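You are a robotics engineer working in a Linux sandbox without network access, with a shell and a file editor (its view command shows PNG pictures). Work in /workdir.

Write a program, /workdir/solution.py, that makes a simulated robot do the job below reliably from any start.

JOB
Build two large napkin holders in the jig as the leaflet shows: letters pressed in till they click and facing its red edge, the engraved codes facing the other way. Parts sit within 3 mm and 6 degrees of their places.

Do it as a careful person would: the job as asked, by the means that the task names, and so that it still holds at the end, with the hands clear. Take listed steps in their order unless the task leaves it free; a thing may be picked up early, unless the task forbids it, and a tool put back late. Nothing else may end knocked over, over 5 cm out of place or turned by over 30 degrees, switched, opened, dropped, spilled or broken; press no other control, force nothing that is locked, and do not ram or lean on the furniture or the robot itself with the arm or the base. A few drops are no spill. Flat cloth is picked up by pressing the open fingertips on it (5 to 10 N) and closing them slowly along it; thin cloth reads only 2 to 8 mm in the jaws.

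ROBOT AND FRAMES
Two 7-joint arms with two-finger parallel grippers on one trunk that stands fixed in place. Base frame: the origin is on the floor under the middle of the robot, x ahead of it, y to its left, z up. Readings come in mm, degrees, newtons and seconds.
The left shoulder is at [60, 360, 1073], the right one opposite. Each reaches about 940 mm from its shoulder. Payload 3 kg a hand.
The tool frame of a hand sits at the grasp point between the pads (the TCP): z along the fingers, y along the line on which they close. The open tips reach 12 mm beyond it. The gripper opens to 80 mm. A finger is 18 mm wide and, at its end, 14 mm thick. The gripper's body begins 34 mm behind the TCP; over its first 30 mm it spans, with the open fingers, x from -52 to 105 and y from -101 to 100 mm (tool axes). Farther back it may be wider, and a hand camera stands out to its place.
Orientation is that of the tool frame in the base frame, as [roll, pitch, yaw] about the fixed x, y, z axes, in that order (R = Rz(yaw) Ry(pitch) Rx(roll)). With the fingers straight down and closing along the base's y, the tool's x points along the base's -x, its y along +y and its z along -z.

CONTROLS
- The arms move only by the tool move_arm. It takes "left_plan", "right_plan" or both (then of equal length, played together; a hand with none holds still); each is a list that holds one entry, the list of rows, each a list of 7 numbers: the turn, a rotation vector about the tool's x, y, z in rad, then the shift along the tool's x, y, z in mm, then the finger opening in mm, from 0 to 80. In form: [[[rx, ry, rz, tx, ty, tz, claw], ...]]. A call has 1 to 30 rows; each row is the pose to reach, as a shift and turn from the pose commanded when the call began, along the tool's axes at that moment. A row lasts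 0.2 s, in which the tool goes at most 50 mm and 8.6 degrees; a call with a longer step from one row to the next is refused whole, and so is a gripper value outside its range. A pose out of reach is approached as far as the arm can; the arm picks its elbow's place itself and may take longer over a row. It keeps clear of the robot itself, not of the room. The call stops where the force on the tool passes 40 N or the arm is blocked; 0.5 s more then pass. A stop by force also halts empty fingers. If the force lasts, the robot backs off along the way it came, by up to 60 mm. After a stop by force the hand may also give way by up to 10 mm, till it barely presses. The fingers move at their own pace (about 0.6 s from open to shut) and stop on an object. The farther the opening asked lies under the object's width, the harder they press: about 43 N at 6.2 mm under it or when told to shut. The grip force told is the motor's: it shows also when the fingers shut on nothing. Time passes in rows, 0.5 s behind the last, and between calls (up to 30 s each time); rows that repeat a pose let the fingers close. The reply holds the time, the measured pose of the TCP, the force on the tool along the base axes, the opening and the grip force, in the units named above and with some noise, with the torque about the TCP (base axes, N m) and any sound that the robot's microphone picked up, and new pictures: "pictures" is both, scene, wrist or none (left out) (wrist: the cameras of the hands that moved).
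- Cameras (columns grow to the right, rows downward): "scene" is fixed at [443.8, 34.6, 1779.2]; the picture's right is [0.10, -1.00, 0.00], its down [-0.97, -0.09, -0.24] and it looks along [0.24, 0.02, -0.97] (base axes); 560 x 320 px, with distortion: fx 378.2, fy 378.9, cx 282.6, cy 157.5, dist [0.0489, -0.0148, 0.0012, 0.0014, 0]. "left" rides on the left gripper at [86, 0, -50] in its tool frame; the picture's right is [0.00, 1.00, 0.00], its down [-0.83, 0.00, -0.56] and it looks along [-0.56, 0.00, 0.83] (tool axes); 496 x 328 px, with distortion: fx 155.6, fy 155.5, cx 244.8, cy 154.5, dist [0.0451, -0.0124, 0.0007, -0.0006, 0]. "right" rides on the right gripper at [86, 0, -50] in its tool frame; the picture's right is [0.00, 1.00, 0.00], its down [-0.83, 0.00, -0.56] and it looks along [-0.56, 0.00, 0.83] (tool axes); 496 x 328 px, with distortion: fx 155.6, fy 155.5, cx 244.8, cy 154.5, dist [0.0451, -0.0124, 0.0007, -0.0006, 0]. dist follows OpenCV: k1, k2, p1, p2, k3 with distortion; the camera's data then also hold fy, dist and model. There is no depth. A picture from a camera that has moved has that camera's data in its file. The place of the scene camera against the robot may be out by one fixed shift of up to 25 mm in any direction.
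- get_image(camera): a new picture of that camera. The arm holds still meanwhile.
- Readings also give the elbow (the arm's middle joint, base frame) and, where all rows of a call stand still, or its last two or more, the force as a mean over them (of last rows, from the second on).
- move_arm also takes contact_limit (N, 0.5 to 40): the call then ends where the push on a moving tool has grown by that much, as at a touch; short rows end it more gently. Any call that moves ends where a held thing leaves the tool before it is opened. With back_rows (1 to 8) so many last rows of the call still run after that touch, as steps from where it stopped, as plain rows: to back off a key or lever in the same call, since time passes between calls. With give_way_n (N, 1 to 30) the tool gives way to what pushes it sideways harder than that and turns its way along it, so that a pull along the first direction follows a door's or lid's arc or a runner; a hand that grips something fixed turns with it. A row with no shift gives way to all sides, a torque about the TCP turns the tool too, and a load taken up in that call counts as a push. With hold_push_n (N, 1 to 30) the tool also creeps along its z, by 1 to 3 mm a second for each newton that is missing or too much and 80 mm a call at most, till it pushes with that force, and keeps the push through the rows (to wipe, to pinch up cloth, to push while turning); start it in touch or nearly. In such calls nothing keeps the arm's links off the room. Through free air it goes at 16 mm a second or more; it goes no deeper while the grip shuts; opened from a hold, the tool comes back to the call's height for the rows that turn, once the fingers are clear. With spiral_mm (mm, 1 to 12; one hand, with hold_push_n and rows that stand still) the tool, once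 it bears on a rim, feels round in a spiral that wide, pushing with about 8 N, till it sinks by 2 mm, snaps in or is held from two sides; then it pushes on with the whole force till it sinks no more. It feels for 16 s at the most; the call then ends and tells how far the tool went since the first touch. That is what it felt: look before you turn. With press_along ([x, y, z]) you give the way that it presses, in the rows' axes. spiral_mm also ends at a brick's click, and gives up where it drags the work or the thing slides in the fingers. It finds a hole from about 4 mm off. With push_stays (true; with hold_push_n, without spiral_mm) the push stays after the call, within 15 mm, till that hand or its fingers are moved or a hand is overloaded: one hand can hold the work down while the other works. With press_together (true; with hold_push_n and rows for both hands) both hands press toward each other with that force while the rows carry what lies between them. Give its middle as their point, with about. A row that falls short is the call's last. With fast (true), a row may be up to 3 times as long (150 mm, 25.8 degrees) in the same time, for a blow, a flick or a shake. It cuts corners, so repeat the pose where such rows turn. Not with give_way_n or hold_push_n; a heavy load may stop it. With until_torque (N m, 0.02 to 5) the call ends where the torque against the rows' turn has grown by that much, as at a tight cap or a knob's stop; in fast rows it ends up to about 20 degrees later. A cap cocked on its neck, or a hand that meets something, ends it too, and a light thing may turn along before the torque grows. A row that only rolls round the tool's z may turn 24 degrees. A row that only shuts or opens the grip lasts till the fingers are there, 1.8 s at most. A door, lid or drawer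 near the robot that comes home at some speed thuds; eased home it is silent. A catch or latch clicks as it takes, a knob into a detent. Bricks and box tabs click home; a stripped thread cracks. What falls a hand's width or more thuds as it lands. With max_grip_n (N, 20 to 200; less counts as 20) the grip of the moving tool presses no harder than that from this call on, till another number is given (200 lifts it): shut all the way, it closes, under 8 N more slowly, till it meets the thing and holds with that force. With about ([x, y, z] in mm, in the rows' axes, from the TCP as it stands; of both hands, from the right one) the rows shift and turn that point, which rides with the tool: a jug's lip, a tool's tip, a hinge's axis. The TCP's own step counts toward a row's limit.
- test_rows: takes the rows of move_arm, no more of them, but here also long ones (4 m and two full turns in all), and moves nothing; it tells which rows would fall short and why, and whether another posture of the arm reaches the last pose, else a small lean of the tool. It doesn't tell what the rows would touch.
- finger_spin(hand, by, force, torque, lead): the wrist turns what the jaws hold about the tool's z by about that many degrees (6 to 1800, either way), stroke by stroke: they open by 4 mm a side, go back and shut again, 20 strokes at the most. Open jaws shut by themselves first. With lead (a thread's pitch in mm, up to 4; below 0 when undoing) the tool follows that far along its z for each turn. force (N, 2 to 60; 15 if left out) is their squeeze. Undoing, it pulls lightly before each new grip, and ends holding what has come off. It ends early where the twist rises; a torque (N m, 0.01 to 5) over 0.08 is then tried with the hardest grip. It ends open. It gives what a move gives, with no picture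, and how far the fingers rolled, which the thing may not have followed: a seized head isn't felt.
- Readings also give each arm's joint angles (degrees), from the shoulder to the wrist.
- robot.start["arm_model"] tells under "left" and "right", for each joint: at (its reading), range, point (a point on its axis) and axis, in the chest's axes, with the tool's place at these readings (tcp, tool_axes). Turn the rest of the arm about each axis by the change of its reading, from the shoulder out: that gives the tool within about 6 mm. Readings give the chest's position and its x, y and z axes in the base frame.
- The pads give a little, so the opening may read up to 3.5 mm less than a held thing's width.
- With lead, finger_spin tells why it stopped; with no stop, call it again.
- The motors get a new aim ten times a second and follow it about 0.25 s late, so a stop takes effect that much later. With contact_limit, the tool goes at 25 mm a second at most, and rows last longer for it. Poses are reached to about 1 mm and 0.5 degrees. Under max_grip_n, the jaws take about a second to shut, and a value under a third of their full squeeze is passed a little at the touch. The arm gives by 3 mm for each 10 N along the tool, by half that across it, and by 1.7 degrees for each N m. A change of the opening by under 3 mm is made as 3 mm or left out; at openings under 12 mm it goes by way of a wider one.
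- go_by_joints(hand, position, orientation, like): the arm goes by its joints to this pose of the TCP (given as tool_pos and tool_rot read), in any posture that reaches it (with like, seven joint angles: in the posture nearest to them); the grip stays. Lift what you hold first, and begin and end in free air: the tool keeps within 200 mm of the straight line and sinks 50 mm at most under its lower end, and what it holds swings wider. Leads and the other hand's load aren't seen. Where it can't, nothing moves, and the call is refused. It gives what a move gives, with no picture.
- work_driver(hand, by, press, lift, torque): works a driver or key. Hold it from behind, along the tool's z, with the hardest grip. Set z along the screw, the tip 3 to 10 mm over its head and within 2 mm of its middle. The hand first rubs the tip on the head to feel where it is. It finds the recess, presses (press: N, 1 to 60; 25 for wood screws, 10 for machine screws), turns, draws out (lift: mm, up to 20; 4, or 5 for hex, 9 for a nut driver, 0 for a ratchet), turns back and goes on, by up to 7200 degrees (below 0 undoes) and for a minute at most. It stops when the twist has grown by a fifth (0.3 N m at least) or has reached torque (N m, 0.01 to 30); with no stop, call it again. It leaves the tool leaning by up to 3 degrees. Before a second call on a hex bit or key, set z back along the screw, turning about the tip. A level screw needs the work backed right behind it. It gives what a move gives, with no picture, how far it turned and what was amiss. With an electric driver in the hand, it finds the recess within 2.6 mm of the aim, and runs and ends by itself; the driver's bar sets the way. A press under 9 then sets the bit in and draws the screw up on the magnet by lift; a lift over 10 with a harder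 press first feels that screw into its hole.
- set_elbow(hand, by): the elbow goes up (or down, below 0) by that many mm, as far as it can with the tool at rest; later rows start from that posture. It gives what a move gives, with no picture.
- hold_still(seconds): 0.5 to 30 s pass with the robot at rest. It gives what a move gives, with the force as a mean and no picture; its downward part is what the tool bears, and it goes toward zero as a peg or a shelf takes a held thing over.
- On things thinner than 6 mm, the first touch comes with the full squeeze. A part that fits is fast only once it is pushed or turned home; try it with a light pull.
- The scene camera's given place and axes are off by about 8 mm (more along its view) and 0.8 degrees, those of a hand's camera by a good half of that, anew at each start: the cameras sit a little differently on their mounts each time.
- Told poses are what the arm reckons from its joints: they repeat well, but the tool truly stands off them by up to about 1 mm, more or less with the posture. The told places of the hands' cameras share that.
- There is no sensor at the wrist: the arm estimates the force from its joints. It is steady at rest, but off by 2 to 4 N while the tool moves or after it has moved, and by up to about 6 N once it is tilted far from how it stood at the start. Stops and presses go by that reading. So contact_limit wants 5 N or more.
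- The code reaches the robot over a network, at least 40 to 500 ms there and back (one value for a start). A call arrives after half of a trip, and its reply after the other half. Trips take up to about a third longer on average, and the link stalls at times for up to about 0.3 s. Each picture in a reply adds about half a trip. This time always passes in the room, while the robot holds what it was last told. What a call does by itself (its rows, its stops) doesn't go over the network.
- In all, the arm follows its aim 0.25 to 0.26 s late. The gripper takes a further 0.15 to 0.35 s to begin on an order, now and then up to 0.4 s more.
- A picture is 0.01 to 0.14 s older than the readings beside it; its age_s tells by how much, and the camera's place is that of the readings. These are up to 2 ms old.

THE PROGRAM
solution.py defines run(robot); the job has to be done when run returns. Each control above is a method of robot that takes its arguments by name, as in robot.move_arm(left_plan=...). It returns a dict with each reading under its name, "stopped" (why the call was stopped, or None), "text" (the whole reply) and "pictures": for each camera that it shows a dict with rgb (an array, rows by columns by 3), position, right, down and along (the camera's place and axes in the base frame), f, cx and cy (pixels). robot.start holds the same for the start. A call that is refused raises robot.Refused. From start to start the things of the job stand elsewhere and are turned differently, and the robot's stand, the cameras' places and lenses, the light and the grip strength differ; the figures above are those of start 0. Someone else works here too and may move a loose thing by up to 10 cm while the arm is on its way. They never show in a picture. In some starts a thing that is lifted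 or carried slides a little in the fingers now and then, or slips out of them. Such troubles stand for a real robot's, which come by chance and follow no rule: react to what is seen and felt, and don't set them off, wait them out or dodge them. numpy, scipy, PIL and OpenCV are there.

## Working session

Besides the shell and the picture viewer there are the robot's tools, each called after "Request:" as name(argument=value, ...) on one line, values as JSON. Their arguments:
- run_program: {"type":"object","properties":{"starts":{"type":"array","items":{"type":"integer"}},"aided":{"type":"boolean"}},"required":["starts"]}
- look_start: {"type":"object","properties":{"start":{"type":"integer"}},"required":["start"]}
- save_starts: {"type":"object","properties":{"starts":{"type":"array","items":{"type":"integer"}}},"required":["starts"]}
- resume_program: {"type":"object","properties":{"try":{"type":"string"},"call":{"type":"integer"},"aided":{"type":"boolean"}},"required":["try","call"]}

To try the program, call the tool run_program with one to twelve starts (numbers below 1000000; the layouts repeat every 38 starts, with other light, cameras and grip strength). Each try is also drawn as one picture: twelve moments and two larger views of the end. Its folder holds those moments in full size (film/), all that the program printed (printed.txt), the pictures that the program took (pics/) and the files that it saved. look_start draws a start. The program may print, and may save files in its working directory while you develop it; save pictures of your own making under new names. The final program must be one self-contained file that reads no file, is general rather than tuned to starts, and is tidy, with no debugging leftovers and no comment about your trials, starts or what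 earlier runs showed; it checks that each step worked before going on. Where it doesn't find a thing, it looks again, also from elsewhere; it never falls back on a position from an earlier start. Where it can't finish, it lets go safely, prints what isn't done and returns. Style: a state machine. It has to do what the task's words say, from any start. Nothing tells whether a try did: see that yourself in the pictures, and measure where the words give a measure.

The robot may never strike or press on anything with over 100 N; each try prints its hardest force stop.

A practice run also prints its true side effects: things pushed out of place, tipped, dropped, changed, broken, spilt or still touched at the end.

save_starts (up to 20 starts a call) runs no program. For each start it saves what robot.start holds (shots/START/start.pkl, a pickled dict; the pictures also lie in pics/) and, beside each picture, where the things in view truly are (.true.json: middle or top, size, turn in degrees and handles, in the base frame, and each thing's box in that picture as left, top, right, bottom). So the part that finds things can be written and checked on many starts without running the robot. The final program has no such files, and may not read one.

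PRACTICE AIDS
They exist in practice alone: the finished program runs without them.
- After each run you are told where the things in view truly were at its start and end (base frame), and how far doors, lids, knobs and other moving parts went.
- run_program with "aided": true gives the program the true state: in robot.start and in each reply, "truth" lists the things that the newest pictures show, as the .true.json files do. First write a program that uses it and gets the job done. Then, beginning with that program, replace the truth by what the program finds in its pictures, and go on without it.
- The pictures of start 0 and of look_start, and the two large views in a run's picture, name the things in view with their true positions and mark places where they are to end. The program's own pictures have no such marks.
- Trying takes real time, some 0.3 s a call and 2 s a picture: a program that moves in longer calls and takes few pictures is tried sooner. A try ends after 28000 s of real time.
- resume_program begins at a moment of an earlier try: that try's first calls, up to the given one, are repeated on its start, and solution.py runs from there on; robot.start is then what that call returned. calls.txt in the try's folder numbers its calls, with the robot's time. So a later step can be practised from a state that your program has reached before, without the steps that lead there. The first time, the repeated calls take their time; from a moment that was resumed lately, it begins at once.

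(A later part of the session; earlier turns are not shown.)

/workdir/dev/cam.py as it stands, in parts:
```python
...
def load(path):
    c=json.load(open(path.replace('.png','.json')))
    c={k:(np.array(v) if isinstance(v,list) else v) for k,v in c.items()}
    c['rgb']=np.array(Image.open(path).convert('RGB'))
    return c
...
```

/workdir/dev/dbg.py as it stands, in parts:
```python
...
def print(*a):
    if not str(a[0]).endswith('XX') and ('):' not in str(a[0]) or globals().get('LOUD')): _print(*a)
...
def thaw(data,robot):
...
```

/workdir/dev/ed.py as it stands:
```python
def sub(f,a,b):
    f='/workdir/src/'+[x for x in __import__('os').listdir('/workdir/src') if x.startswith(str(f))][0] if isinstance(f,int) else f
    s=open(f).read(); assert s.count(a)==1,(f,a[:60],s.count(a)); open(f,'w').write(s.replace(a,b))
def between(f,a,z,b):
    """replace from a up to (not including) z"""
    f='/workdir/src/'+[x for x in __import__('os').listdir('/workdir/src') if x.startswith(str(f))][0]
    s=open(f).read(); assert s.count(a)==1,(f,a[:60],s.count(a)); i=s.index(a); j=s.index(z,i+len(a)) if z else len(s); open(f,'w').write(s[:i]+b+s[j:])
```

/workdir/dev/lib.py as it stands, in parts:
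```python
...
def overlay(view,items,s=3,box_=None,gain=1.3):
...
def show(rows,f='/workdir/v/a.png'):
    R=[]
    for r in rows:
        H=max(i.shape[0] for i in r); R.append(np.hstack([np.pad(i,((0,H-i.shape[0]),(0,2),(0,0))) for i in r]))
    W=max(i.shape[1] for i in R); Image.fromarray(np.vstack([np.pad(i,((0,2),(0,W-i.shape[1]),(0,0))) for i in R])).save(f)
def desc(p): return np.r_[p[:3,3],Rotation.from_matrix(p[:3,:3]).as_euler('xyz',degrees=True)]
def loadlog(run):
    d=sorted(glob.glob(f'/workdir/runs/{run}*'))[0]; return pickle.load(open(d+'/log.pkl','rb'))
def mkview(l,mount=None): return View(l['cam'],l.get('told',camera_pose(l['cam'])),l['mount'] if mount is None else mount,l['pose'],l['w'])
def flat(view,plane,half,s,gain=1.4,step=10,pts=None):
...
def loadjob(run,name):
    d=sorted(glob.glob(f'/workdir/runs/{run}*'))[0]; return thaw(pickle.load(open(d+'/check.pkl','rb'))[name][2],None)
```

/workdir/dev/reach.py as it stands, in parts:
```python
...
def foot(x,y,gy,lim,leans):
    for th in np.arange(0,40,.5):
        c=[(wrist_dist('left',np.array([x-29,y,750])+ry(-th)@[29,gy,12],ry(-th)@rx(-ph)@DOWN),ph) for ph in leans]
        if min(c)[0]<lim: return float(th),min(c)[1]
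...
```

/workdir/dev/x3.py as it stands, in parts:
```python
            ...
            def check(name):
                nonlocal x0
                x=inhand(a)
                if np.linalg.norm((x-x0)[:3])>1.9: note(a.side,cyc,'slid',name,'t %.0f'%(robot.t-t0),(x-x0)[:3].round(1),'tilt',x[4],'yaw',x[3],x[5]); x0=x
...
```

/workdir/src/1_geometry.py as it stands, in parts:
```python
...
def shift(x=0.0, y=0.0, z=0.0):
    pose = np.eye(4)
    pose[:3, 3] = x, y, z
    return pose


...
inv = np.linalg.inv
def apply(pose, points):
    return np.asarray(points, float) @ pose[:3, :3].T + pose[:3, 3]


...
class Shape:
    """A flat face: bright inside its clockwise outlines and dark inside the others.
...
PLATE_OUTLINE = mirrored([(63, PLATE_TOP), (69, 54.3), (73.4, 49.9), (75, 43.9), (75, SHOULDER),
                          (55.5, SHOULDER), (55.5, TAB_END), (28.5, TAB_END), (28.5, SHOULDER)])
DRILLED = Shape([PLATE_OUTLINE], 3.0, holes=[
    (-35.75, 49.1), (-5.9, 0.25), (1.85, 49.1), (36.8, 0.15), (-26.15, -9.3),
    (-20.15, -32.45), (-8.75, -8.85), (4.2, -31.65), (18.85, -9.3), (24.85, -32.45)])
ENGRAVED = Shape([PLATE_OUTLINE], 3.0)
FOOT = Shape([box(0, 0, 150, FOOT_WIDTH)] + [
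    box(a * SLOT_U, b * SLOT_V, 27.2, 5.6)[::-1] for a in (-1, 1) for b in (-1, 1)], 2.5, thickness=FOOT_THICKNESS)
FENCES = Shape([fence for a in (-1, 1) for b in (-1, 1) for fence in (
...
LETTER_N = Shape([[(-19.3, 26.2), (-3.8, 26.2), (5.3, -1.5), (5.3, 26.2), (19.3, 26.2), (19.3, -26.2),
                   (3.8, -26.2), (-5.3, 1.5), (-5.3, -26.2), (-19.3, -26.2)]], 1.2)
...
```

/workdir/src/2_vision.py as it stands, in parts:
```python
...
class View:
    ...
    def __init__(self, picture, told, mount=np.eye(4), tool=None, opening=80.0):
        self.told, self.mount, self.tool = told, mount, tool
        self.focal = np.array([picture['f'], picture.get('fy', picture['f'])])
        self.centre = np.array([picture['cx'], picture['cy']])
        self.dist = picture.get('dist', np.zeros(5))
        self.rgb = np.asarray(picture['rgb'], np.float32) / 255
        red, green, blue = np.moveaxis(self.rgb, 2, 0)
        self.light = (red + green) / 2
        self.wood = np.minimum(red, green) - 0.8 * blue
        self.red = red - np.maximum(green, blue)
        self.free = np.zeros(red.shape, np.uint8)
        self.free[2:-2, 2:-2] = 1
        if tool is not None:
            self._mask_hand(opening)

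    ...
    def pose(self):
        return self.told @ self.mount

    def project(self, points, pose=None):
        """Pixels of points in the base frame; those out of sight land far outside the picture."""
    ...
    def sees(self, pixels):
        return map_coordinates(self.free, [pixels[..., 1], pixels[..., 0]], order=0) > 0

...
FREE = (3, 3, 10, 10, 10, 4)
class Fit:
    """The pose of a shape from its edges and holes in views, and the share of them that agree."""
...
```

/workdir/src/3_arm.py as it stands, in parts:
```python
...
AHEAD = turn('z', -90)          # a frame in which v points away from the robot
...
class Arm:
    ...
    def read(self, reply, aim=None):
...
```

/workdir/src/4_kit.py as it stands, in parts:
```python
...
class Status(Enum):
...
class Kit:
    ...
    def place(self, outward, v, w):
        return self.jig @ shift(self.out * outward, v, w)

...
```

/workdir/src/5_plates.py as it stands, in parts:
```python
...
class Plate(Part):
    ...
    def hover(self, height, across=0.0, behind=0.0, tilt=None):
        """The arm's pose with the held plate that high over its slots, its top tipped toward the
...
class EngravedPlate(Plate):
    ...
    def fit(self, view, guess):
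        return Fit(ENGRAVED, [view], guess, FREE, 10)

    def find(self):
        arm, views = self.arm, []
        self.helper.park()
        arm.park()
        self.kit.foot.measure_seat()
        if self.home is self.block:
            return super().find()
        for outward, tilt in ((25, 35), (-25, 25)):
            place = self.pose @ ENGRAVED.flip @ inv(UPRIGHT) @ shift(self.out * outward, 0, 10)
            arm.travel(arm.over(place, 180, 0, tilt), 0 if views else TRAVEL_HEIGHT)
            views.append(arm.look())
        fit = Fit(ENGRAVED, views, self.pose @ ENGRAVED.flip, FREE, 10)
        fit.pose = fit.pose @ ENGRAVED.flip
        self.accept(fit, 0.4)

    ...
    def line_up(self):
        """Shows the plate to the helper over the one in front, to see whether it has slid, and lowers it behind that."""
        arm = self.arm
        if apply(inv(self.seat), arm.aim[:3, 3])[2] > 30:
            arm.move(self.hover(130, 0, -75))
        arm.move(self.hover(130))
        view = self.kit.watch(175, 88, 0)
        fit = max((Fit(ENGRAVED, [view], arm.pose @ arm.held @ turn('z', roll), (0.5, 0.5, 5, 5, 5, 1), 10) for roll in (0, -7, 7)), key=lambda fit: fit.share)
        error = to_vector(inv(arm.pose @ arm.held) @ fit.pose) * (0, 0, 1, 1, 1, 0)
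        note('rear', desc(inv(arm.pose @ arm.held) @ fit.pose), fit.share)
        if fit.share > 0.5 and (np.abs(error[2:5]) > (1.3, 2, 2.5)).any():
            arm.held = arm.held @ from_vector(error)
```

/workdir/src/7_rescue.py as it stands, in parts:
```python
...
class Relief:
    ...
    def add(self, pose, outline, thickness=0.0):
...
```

View /workdir/v/a.png

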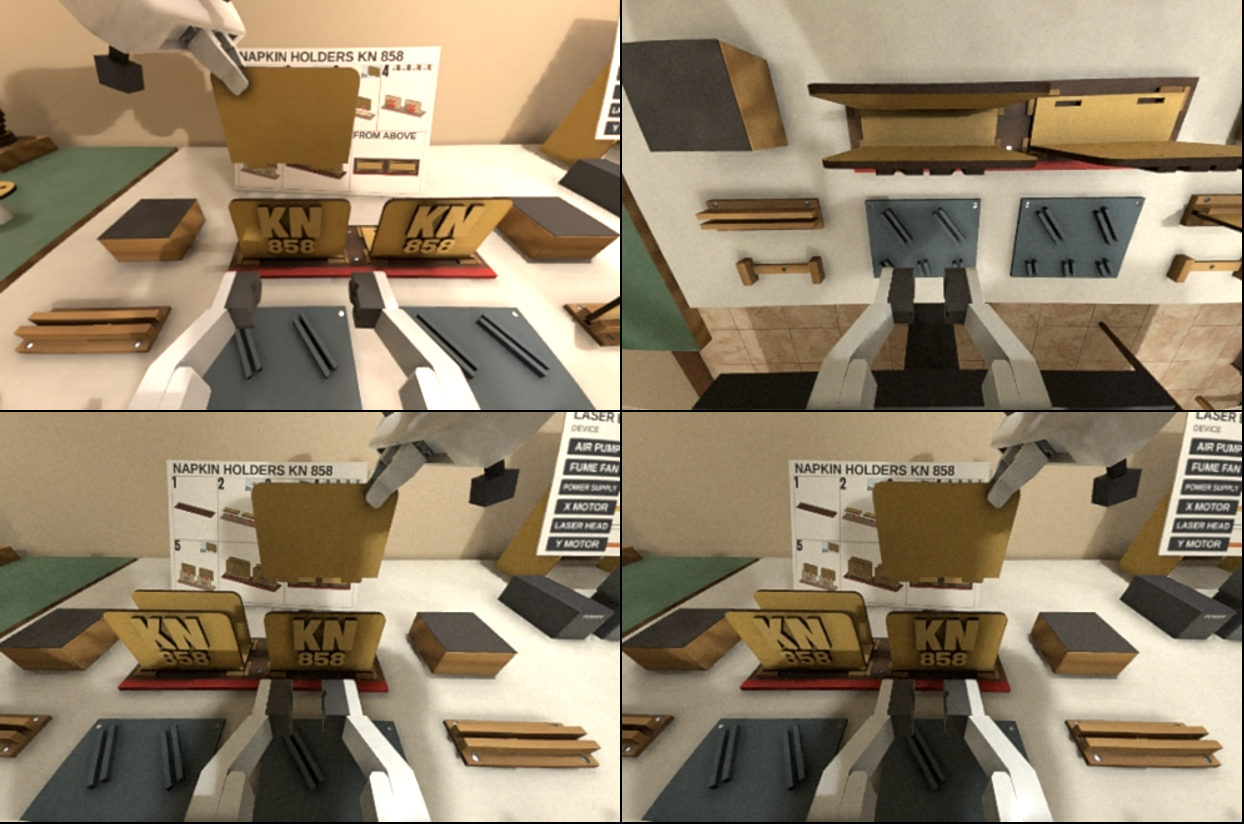

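```bash
cd /workdir; cat > dev/b4.py <<'EOF'
exec(open('/workdir/dev/lib.py').read())
import re
def chans(v):
    r,g,b=np.moveaxis(v.rgb,2,0); v.shade=-b; v.sat=0.3*(np.minimum(r,g)-b)/(g+0.06); v.mix=np.minimum(r,g)*0.5-b
rows=[]; res={c:[] for c in ('wood','shade','sat','mix')}
for d in sorted(glob.glob('/workdir/runs/074*')):
    run=d.split('/')[-1]; log=pickle.load(open(d+'/log.pkl','rb')); C=pickle.load(open(d+'/check.pkl','rb'))
    for l in open(d+'/notes.txt'):
        m=re.match(r'\[(\d+),(\d+)\] find (left|right) engraved',l)
        if not m: continue
        i=int(m[2]); job=thaw(C[f'FIND:{m[3]}_engraved_plate'][2],None); part=job.part; views=[mkview(log[k]) for k in (i-1,i)]
        for v in views: chans(v)
        T=min([t for t in log[i]['truth'] if 'engraved' in t['name']],key=lambda t:np.linalg.norm(part.pose[:3,3]-t['centre']))
        out=run[-7:]+m[3][0]
        for c in res:
            ENGRAVED.channel=c; f=Fit(ENGRAVED,views,part.pose@ENGRAVED.flip,FREE,10); e=apply(f.pose,(0,0,-2.75))-T['centre']; res[c].append(e); out+=f' | {c} {e.round(1)} {f.share:.2f}'
            if c=='wood' and len(rows)<8 and run[-1] in '9651': rows.append(overlay(views[0],[(ENGRAVED,f.pose)],1))
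        print(out)
for c in res: print(c,np.mean(res[c],0),np.std(res[c],0))
show([rows[:3],rows[3:6]])
log=loadlog('075')
for name,i in (('left',3),('right',8)):
    job=loadjob('075',f'INSTALL:{name}_engraved_plate'); part=job.part; v=mkview(log[i]); chans(v); pose=part.hover(130)@part.arm.held
    for c in res:
        ENGRAVED.channel=c; f=Fit(ENGRAVED,[v],pose,(0.5,0.5,5,5,5,1),10); print(name,c,desc(inv(pose)@f.pose),f.share,f.bloom)
EOF
python3 dev/b4.py
```

```text
_start1l | wood [ 0.  -0.1  0.4] 0.69 | shade [ 4.5  4.2 19.4] 0.49 | sat [ 0.6 -0.5  0.5] 0.62 | mix [1.7 0.3 0.1] 0.47
_start1r | wood [ 0.3  2.3 -0.1] 0.67 | shade [1.9 0.7 0.5] 0.46 | sat [0.6 0.5 0.1] 0.71 | mix [2.2 1.2 0.7] 0.46
start10l | wood [ 0.  -1.5  0.9] 0.74 | shade [9.5 7.5 0.7] 0.49 | sat [ 0.6 -0.8  0.4] 0.65 | mix [ 2.  -0.2  0.2] 0.48
start11l | wood [ 0.2 -0.4 -0.2] 0.62 | shade [ 1.6 -0.  -0.2] 0.45 | sat [ 1.2 -1.   0.1] 0.62 | mix [ 1.4 -1.9  4.4] 0.40
start11r | wood [0.2 2.1 1.1] 0.66 | shade [0.8 2.5 9.2] 0.41 | sat [0.8 0.6 0.5] 0.67 | mix [2.2 0.5 0.8] 0.43
start12l | wood [ 0.9 -0.2 -0.5] 0.69 | shade [ 8.8  7.8 -0.3] 0.52 | sat [ 1.5 -0.5 -0.1] 0.69 | mix [5.  2.4 2.8] 0.44
start12r | wood [-0.3  4.2  1.9] 0.50 | shade [2.  1.9 3.6] 0.51 | sat [0.5 0.9 1.7] 0.68 | mix [0.7 2.3 9.2] 0.45
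start13l | wood [ 0.3 -0.4  0. ] 0.69 | shade [5.6 3.5 5.8] 0.32 | sat [ 0.9 -0.6  0.2] 0.67 | mix [ 1.9 -0.2 -0. ] 0.48
start13r | wood [-0.   0.8  0.7] 0.64 | shade [ 1.7 -0.   0.7] 0.46 | sat [0.8 0.3 0.8] 0.64 | mix [0.5 0.6 9. ] 0.46
start19l | wood [0.4 0.5 0.7] 0.73 | shade [1.1 0.5 0.3] 0.43 | sat [ 1.  -0.   0.6] 0.66 | mix [0.8 0.5 8.4] 0.44
start26l | wood [ 0.1 -0.5 -0.1] 0.75 | shade [ 1.4  0.  -0.7] 0.45 | sat [ 0.6 -0.8 -0. ] 0.66 | mix [ 1.6 -0.2 -0.7] 0.46
start26r | wood [ 0.5 -0.  -1. ] 0.63 | shade [ 2.4 -0.3 -0.9] 0.48 | sat [ 1.4  0.4 -0.9] 0.63 | mix [ 0.6  0.1 10.6] 0.46
_start3l | wood [0.4 0.1 0. ] 0.70 | shade [1.9 0.8 0.2] 0.45 | sat [ 1.4 -0.4  0.5] 0.60 | mix [ 2.  -0.1  0.3] 0.45
_start4l | wood [ 0.5 -0.3 -1.4] 0.75 | shade [7.5 7.5 5.9] 0.40 | sat [ 1.2 -0.4 -1.2] 0.65 | mix [3.8 1.3 5. ] 0.34
_start4r | wood [0.4 0.1 1.3] 0.59 | shade [2.  0.1 1.2] 0.47 | sat [0.9 0.4 1.9] 0.63 | mix [2.5 0.8 1.7] 0.49
_start5l | wood [ 0.9 -0.4 -0.2] 0.69 | shade [ 2.4 -0.1 -0. ] 0.46 | sat [ 1.8 -1.  -0.1] 0.66 | mix [ 2.6 -0.3 -0.2] 0.46
_start5r | wood [ 0.3 -1.7 -0. ] 0.54 | shade [ 2.2 -0.1 -0.5] 0.48 | sat [ 1.2  0.2 -0.4] 0.66 | mix [ 2.5 -0.3  0.8] 0.51
_start8l | wood [ 0.1  0.5 -0.4] 0.69 | shade [ 1.7  1.5 -0.5] 0.48 | sat [0.7 0.3 0. ] 0.66 | mix [ 1.7  0.7 -0.4] 0.45
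_start8r | wood [0.1 1.2 0.2] 0.66 | shade [ 1.9 -0.2  0.1] 0.45 | sat [ 0.4 -0.1 -0.1] 0.74 | mix [ 1.9 -0.2  0.2] 0.46
_start9l | wood [ 0.4  0.6 -0.2] 0.69 | shade [ 2.1  0.8 -0.3] 0.49 | sat [ 1.1  0.3 -0.1] 0.67 | mix [ 2.2  0.7 -0.4] 0.47
_start9r | wood [0.2 3.1 1.1] 0.55 | shade [2.2 1.3 3.3] 0.40 | sat [0.9 0.5 0.7] 0.63 | mix [ 0.4  0.4 12.9] 0.46
wood [0.28 0.47 0.21] [0.28 1.39 0.76]
shade [3.1  1.89 2.26] [2.48 2.61 4.64]
sat [ 0.95 -0.07  0.25] [0.36 0.56 0.69]
mix [1.91 0.4  3.11] [1.05 0.91 4.19]
left wood [ 2.78  6.11  5.76 -0.93  0.22 -0.4 ] 0.33532934131736525 0.6266544700743911
left shade [-1.12  2.19 -0.23 -0.16  0.24 -0.62] 0.5508982035928144 0.009507851283015395
left sat [-1.33  1.8  -1.24  0.2   0.36 -0.61] 0.7544910179640718 -0.14579419836520593
left mix [-1.13  2.16 -0.3  -0.1   0.21 -0.61] 0.6047904191616766 -0.005265366196827111
right wood [-1.76  3.49  4.16 -1.06  0.55 -0.43] 0.16167664670658682 0.5117671697898442
right shade [-4.27 -2.25 -0.96  0.17 -0.55 -0.54] 0.6826347305389222 -0.002512367795678716
right sat [-4.   -2.63 -1.83  0.32 -0.16 -0.5 ] 0.8143712574850299 -0.13154244761806436
right mix [-4.27 -2.25 -0.92  0.23 -0.57 -0.52] 0.7005988023952096 -0.028466388596662194
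```

View /workdir/v/a.png

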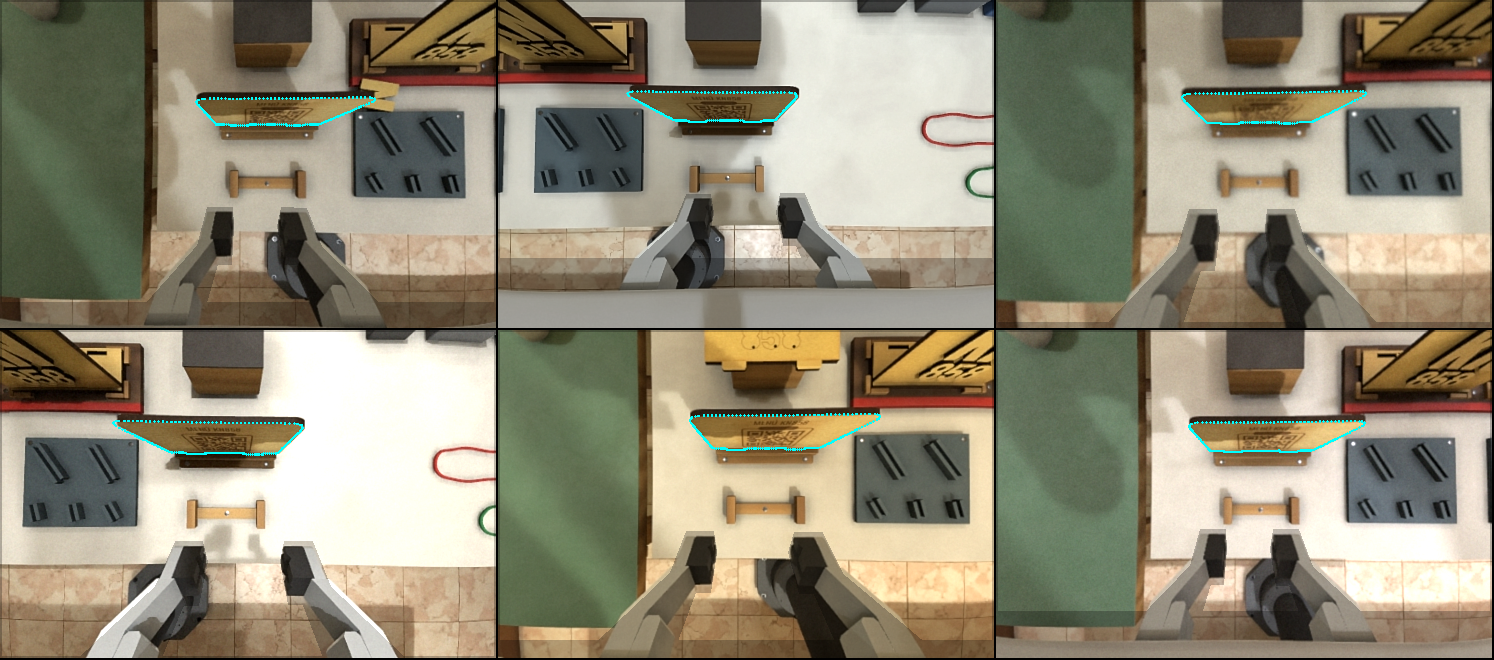

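```bash
cd /workdir; cat > /tmp/e.py <<'EOF'
exec(open('/workdir/dev/ed.py').read())
sub(1,"ENGRAVED = Shape([PLATE_OUTLINE], 3.0)\n","ENGRAVED = Shape([PLATE_OUTLINE], 3.0)\nSHADED = Shape([PLATE_OUTLINE], 3.0, channel='tint')        # an upright plate before a bright background\n")
sub(2,"        self.red = red - np.maximum(green, blue)\n","        self.tint = 0.3 * (np.minimum(red, green) - blue) / (green + 0.06)\n        self.red = red - np.maximum(green, blue)\n")
sub(5,"fit = Fit(ENGRAVED, views, self.pose @ ENGRAVED.flip, FREE, 10)","fit = Fit(SHADED, views, self.pose @ ENGRAVED.flip, FREE, 10)")
sub(5,"fit = max((Fit(ENGRAVED, [view], arm.pose","fit = max((Fit(SHADED, [view], arm.pose")
sub(5,"return Fit(ENGRAVED, [view], guess, FREE, 10)","return Fit(SHADED, [view], guess, FREE, 10)")
sub(5,"(np.abs(error[2:5]) > (1.3, 2, 2.5)).any()","(np.abs(error[2:5]) > (1.8, 2, 3)).any()")
EOF
python3 /tmp/e.py; cat > dev/b5.py <<'EOF'
exec(open('/workdir/dev/lib.py').read())
SETS=[]
for d in sorted(glob.glob('/workdir/runs/07[04]*')):
    try: S=pickle.load(open(d+'/sets.pkl','rb'))
    except Exception: continue
    log=pickle.load(open(d+'/log.pkl','rb'))
    for s in S:
        s['run']=d.split('/')[-1]; s['overs']=[log[i] for i in s['over']]; s['closes']=[log[i] for i in s['close']]; SETS.append(s)
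pickle.dump(SETS,open('/workdir/dev/sets.pkl','wb'))
ims=[]
for k,s in enumerate(SETS):
    t=s['truth']; print(k,s['run'],t['name'][6:],t['centre'],t['yaw'],t['tilt'],len(s['closes']),len(s['overs']))
    if s['closes'] and ('digit' in t['name'] or 'letter' in t['name']):
        v=mkview(s['closes'][0]); im=flat(v,shift(*t['centre'])@AHEAD,(40,40),2.4,1.15,0); im=Image.fromarray(im); ImageDraw.Draw(im).text((2,2),f"{k} t{t['tilt']}",fill=(255,0,255)); ims.append(np.array(im))
show([ims[k:k+7] for k in range(0,len(ims),7)])
EOF
python3 dev/b5.py
```

```text
0 070_start1 digit eight [729.0, 124.0, 785.0] -90.0 90 4 2
1 070_start1 digit five [654.0, 114.0, 751.0] 160.0 180 4 2
2 070_start1 digit eight [680.0, 71.0, 750.0] -176.0 90 4 2
3 070_start1 letter n [574.0, -65.0, 755.0] -92.0 0 4 2
4 070_start10 digit five [738.0, -127.0, 745.0] -71.0 180 4 2
5 070_start10 digit eight [603.0, -81.0, 755.0] -156.0 41 4 2
6 070_start10 letter n [591.0, -91.0, 753.0] -62.0 27 4 2
7 070_start11 digit eight [607.0, -214.0, 757.0] 97.0 136 4 2
8 070_start11 digit eight [725.0, -204.0, 748.0] -83.0 33 4 2
9 070_start11 letter k [637.0, -230.0, 753.0] -121.0 12 4 2
10 070_start11 letter n [663.0, -152.0, 754.0] -123.0 10 4 2
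11 070_start11 engraved plate [370.0, 216.0, 56.0] 2.0 90 0 2
12 070_start12 digit eight [634.0, 225.0, 751.0] 29.0 180 4 2
13 070_start12 digit five [662.0, 239.0, 761.0] -50.0 0 4 2
14 070_start12 digit eight [646.0, 242.0, 759.0] -58.0 75 4 2
15 070_start12 letter k [677.0, 267.0, 752.0] -51.0 18 4 2
16 070_start12 engraved plate [698.0, 415.0, 804.0] -90.0 87 4 2
17 070_start13 letter n [666.0, -150.0, 754.0] -123.0 10 4 2
18 070_start26 digit five [718.0, -164.0, 748.0] -147.0 27 4 2
19 070_start3 digit eight [644.0, 179.0, 756.0] -139.0 147 4 2
20 070_start3 digit five [736.0, 170.0, 745.0] -60.0 180 4 2
21 070_start3 letter k [713.0, 221.0, 752.0] -87.0 14 4 2
22 070_start3 letter n [645.0, 166.0, 755.0] -68.0 22 4 2
23 070_start4 digit five [684.0, 97.0, 751.0] 97.0 180 4 2
24 070_start4 digit eight [658.0, 56.0, 760.0] -72.0 0 4 2
25 070_start5 slotted foot [466.0, 427.0, 753.0] -93.0 16 4 2
26 070_start5 drilled plate [668.0, 269.0, 758.0] -89.0 0 4 2
27 070_start8 digit five [723.0, 179.0, 745.0] -17.0 17 0 2
28 070_start8 letter n [667.0, -52.0, 754.0] -122.0 11 4 2
29 074_start1 letter n [686.0, 162.0, 748.0] -10.0 4 4 2
30 074_start10 slotted foot [805.0, -140.0, 753.0] -90.0 0 4 2
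31 074_start11 engraved plate [827.0, -190.0, 806.0] 90.0 90 4 2
32 074_start12 digit eight [813.0, -157.0, 750.0] -3.0 90 0 2
33 074_start19 slotted foot [455.0, -360.0, 751.0] -100.0 14 4 2
34 074_start26 engraved plate [827.0, -190.0, 806.0] 91.0 90 4 2
35 074_start3 drilled plate [808.0, 371.0, 797.0] -86.0 0 4 2
36 074_start3 letter n [653.0, 186.0, 755.0] -46.0 0 4 2
37 074_start4 digit eight [812.0, 134.0, 759.0] 89.0 90 4 2
38 074_start4 digit eight [776.0, -100.0, 745.0] -173.0 24 4 2
39 074_start5 digit eight [521.0, -25.0, 756.0] 25.0 90 4 2
40 074_start5 digit eight [611.0, -7.0, 751.0] -30.0 180 4 2
41 074_start8 digit five [730.0, 123.0, 745.0] -143.0 17 4 2
42 074_start8 letter k [626.0, -102.0, 757.0] -170.0 20 4 2
43 074_start9 engraved plate [727.0, -195.0, 814.0] 90.0 90 4 2
```

View /workdir/v/a.png

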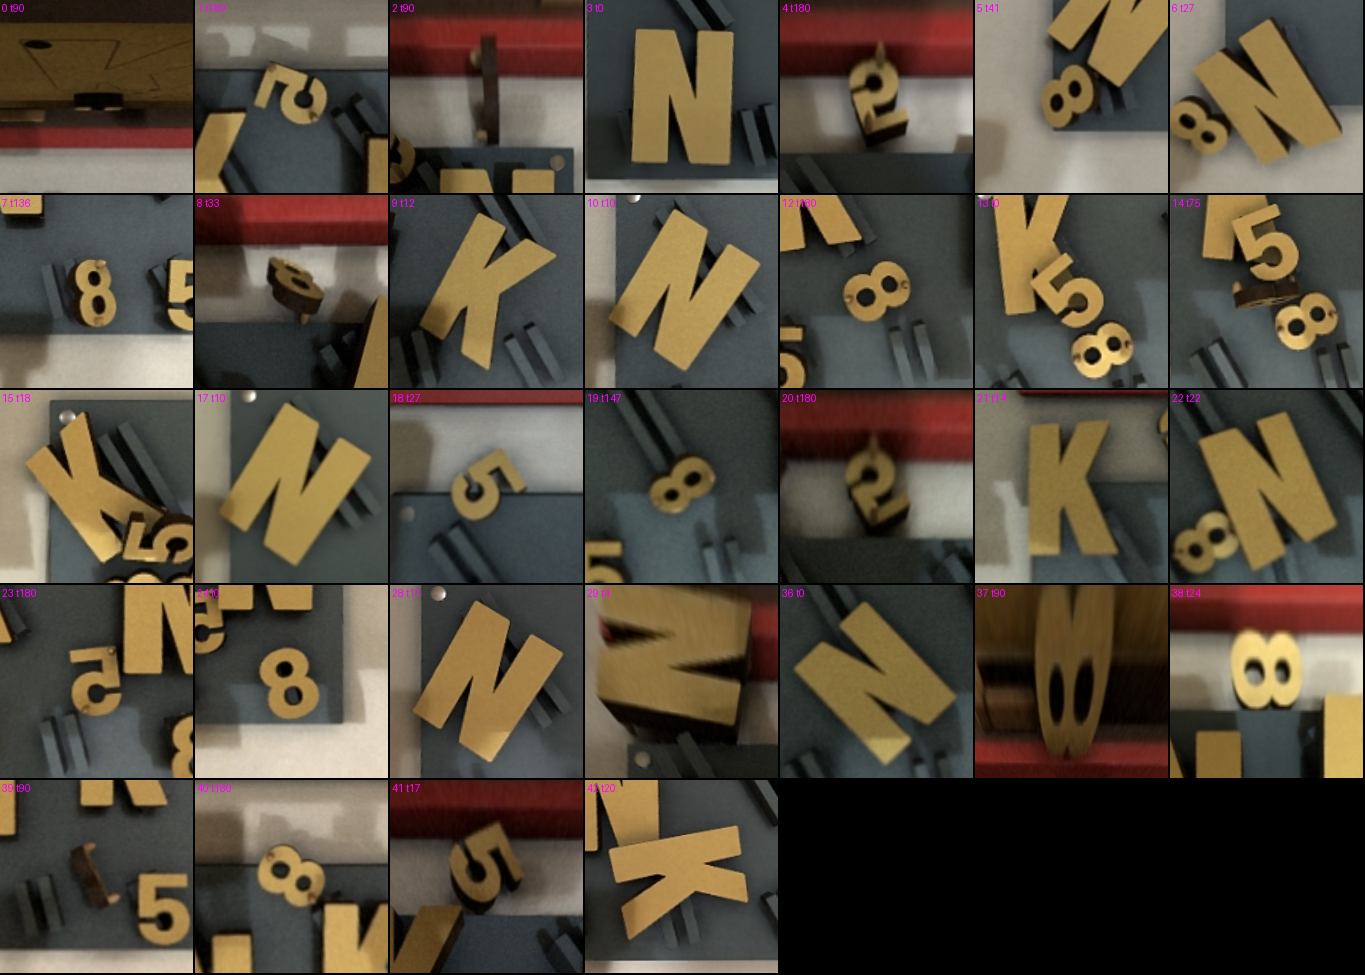

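```bash
cd /workdir; cat > dev/b6.py <<'EOF'
exec(open('/workdir/dev/lib.py').read())
SETS=pickle.load(open('/workdir/dev/sets.pkl','rb'))
rows=[]
for k in [int(a) for a in sys.argv[1:]]:
    s=SETS[k]; row=[]
    for l in s['overs']:
        v=mkview(l); im=Image.fromarray(np.clip(v.rgb*255*1.1,0,255).astype(np.uint8)); d=ImageDraw.Draw(im); x,y=v.project(np.array(s['truth']['centre'],float)); d.ellipse([x-14,y-14,x+14,y+14],outline=(255,0,255)); d.text((2,2),str(k),fill=(255,0,255)); row.append(np.array(im))
    r,g,b=np.moveaxis(cv2.GaussianBlur(mkview(s['overs'][0]).rgb,(0,0),.7),2,0)
    y=np.clip((2*g-r-b*1.15)*1500/(g+0.15)*0.5,0,255).astype(np.uint8); row.append(np.dstack([y]*3))
    rows.append(row)
show(rows)
EOF
python3 dev/b6.py 32 37 39 8
```

```text
(no output)
```

View /workdir/v/a.png

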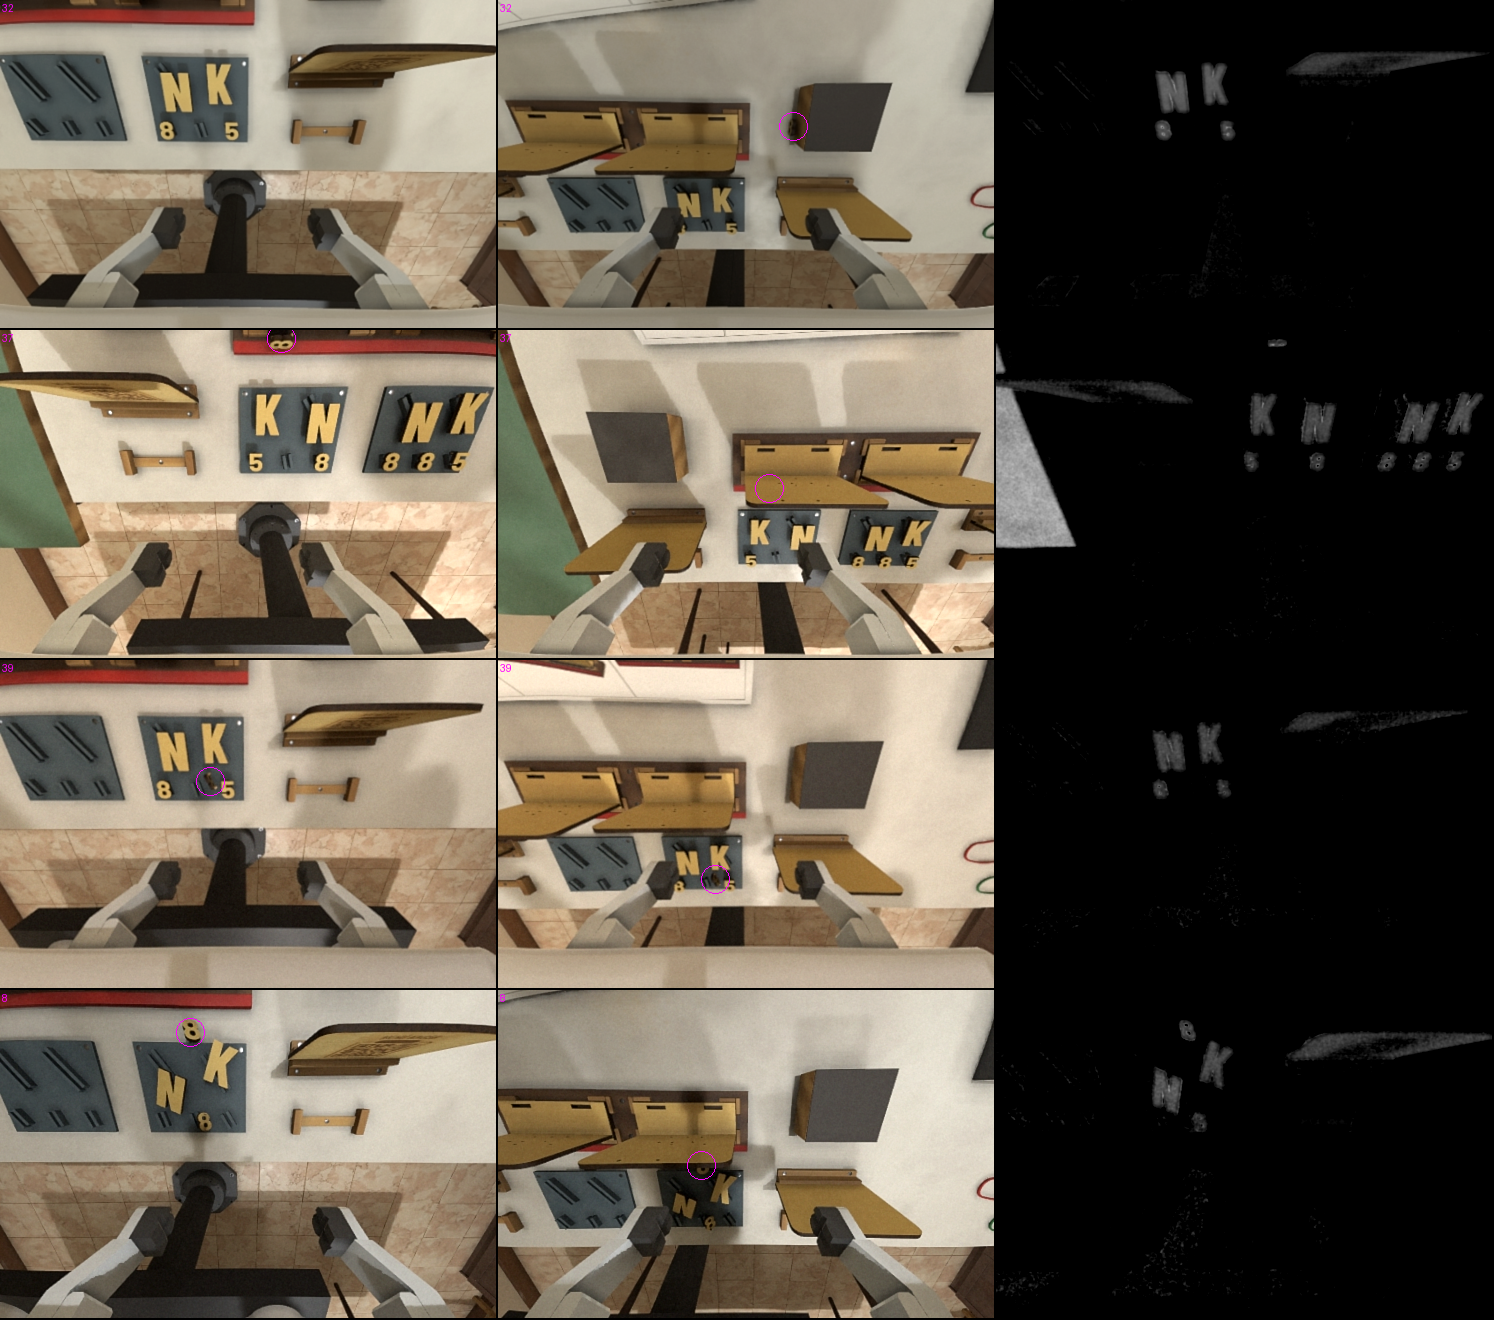

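```bash
cd /workdir; cat > dev/b7.py <<'EOF'
exec(open('/workdir/dev/lib.py').read())
SETS=pickle.load(open('/workdir/dev/sets.pkl','rb')); seen=set()
def col(v,pts):
    p=v.project(np.array(pts)); ok=v.sees(p)
    if ok.sum()<2: return '      -       '
    c=np.median([map_coordinates(v.rgb[...,k],[p[ok,1],p[ok,0]],order=1) for k in range(3)],1); return '%.2f %.2f %.2f'%(c[1],c[0]/c[1],c[2]/c[1])
print('g r/g b/g:  letter | rack plate | drilled back | foot | stand | block side | table | tray')
for k,s in enumerate(SETS):
    job=thaw(s['job'],None); a,b=[mkview(l) for l in s['overs']]; side=s['overs'][0]['side']
    if (s['run'][4:],side) in seen: continue
    seen.add((s['run'][4:],side)); kit=job.kits[side=='right']; o=kit.out
    N=[c for c in kit.characters if c.shape is LETTER_N and c.status is Status.WAITING]
    G=lambda P,us,vs:[apply(P,(u,v,0)) for u in us for v in vs]
    print(k,s['run'][4:],side[0],'|',col(a,G(N[0].pose,(-12,12),(-15,0,15))) if N else '      -       ','|',col(a,G(kit.rear.pose@ENGRAVED.flip,(-60,-50,50,60),(0,20,40))),'|',col(b,G(kit.front.pose@DRILLED.flip,(-60,-50,50,60),(0,20,40))),'|',col(b,G(kit.foot.pose,(-20,0,20),(0,10))),
      '|',col(a,G(kit.place(315,-200.5,0),(-25,-15,15,25),(0,))),'|',col(b,[kit.place(267,v,w)[:3,3] for v in (0,20,40) for w in (15,25)]),'|',col(a,G(kit.place(215,-150,-8),(0,10),(-40,0,40))),'|',col(a,G(kit.place(105,-168,-2),(-40,0,40),(0,))))
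EOF
python3 dev/b7.py
```

```text
g r/g b/g:  letter | rack plate | drilled back | foot | stand | block side | table | tray
0 start1 l | 0.52 1.18 0.59 | 0.42 1.18 0.65 | 0.37 1.29 0.52 | 0.40 1.28 0.59 | 0.38 1.34 0.59 | 0.31 1.29 0.62 | 0.54 1.05 0.91 | 0.27 0.90 1.03
3 start1 r |       -        | 0.44 1.13 0.65 | 0.36 1.24 0.53 | 0.38 1.24 0.57 | 0.45 1.25 0.65 | 0.19 1.36 0.57 | 0.56 1.02 0.93 | 0.26 0.88 1.05
4 start10 r | 0.17 0.84 1.03 | 0.66 1.12 0.69 | 0.31 1.26 0.52 | 0.34 1.27 0.56 | 0.60 1.23 0.66 | 0.19 1.34 0.55 | 0.69 1.02 0.95 | 0.26 0.91 1.03
7 start11 r |       -        | 0.53 1.16 0.63 | 0.36 1.31 0.52 |       -        | 0.57 1.25 0.63 | 0.23 1.38 0.57 | 0.77 1.03 0.93 |       -       
11 start11 l |       -        | 0.42 1.15 0.78 | 0.44 1.27 0.51 | 0.53 1.22 0.59 | 0.41 1.32 0.61 |       -        | 0.61 1.04 0.91 | 0.32 0.90 1.02
12 start12 l | 0.69 1.19 0.58 | 0.59 1.16 0.64 | 0.44 1.30 0.49 | 0.46 1.29 0.56 | 0.50 1.31 0.59 | 0.33 1.35 0.60 | 0.71 1.06 0.89 | 0.45 1.11 0.80
17 start13 r |       -        | 0.59 1.15 0.61 | 0.33 1.29 0.47 | 0.38 1.27 0.52 | 0.57 1.24 0.61 | 0.20 1.38 0.51 | 0.77 1.02 0.88 | 0.26 0.91 0.95
18 start26 r | 0.51 1.15 0.59 | 0.60 1.11 0.67 | 0.36 1.23 0.53 | 0.42 1.21 0.58 | 0.59 1.20 0.68 | 0.21 1.33 0.58 | 0.79 0.99 0.97 | 0.32 0.87 0.92
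19 start3 l | 0.62 1.13 0.59 | 0.55 1.11 0.65 | 0.35 1.26 0.50 | 0.35 1.23 0.54 | 0.47 1.25 0.61 | 0.29 1.28 0.59 | 0.64 1.00 0.91 | 0.30 0.86 1.02
23 start4 l | 0.70 1.21 0.59 | 0.55 1.21 0.62 | 0.43 1.32 0.50 | 0.44 1.31 0.55 | 0.51 1.33 0.59 | 0.35 1.33 0.61 | 0.72 1.07 0.89 | 0.33 0.93 1.01
25 start5 l | 0.58 1.22 0.57 | 0.32 1.28 0.55 |       -        | 0.38 1.26 0.71 | 0.23 1.36 0.60 | 0.52 1.24 0.50 | 0.61 1.08 0.88 | 0.28 0.93 0.97
27 start8 l | 0.57 1.21 0.60 | 0.35 1.24 0.59 | 0.33 1.34 0.53 | 0.33 1.30 0.55 | 0.39 1.36 0.62 |       -        | 0.57 1.08 0.94 | 0.29 0.91 1.04
28 start8 r |       -        | 0.54 1.21 0.65 | 0.33 1.36 0.50 |       -        | 0.54 1.30 0.62 | 0.18 1.45 0.52 | 0.59 1.09 0.89 |       -       
32 start12 r | 0.62 1.17 0.59 | 0.34 1.25 0.57 | 0.33 1.30 0.49 | 0.34 1.28 0.53 | 0.39 1.32 0.60 | 0.15 1.41 0.49 | 0.72 1.02 0.92 | 0.29 0.88 1.00
33 start19 r | 0.44 1.27 0.50 | 0.53 1.21 0.59 |       -        | 0.38 1.31 0.55 | 0.37 1.37 0.56 | 0.59 1.25 0.48 | 0.46 1.12 0.79 | 0.16 0.98 0.90
38 start4 r | 0.68 1.17 0.57 | 0.74 1.13 0.64 | 0.43 1.28 0.49 | 0.45 1.27 0.53 | 0.66 1.23 0.62 | 0.23 1.34 0.54 | 0.68 1.04 0.87 | 0.28 0.91 0.95
39 start5 r | 0.62 1.23 0.56 | 0.43 1.24 0.60 | 0.39 1.37 0.49 | 0.43 1.34 0.53 | 0.41 1.38 0.61 | 0.22 1.43 0.52 | 0.72 1.08 0.89 | 0.28 0.94 0.98
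43 start9 r |       -        |       -        | 0.28 1.42 0.44 | 0.22 1.48 0.51 | 0.63 1.35 0.61 | 0.25 1.49 0.52 | 0.87 1.11 0.88 | 0.32 0.98 0.95
```

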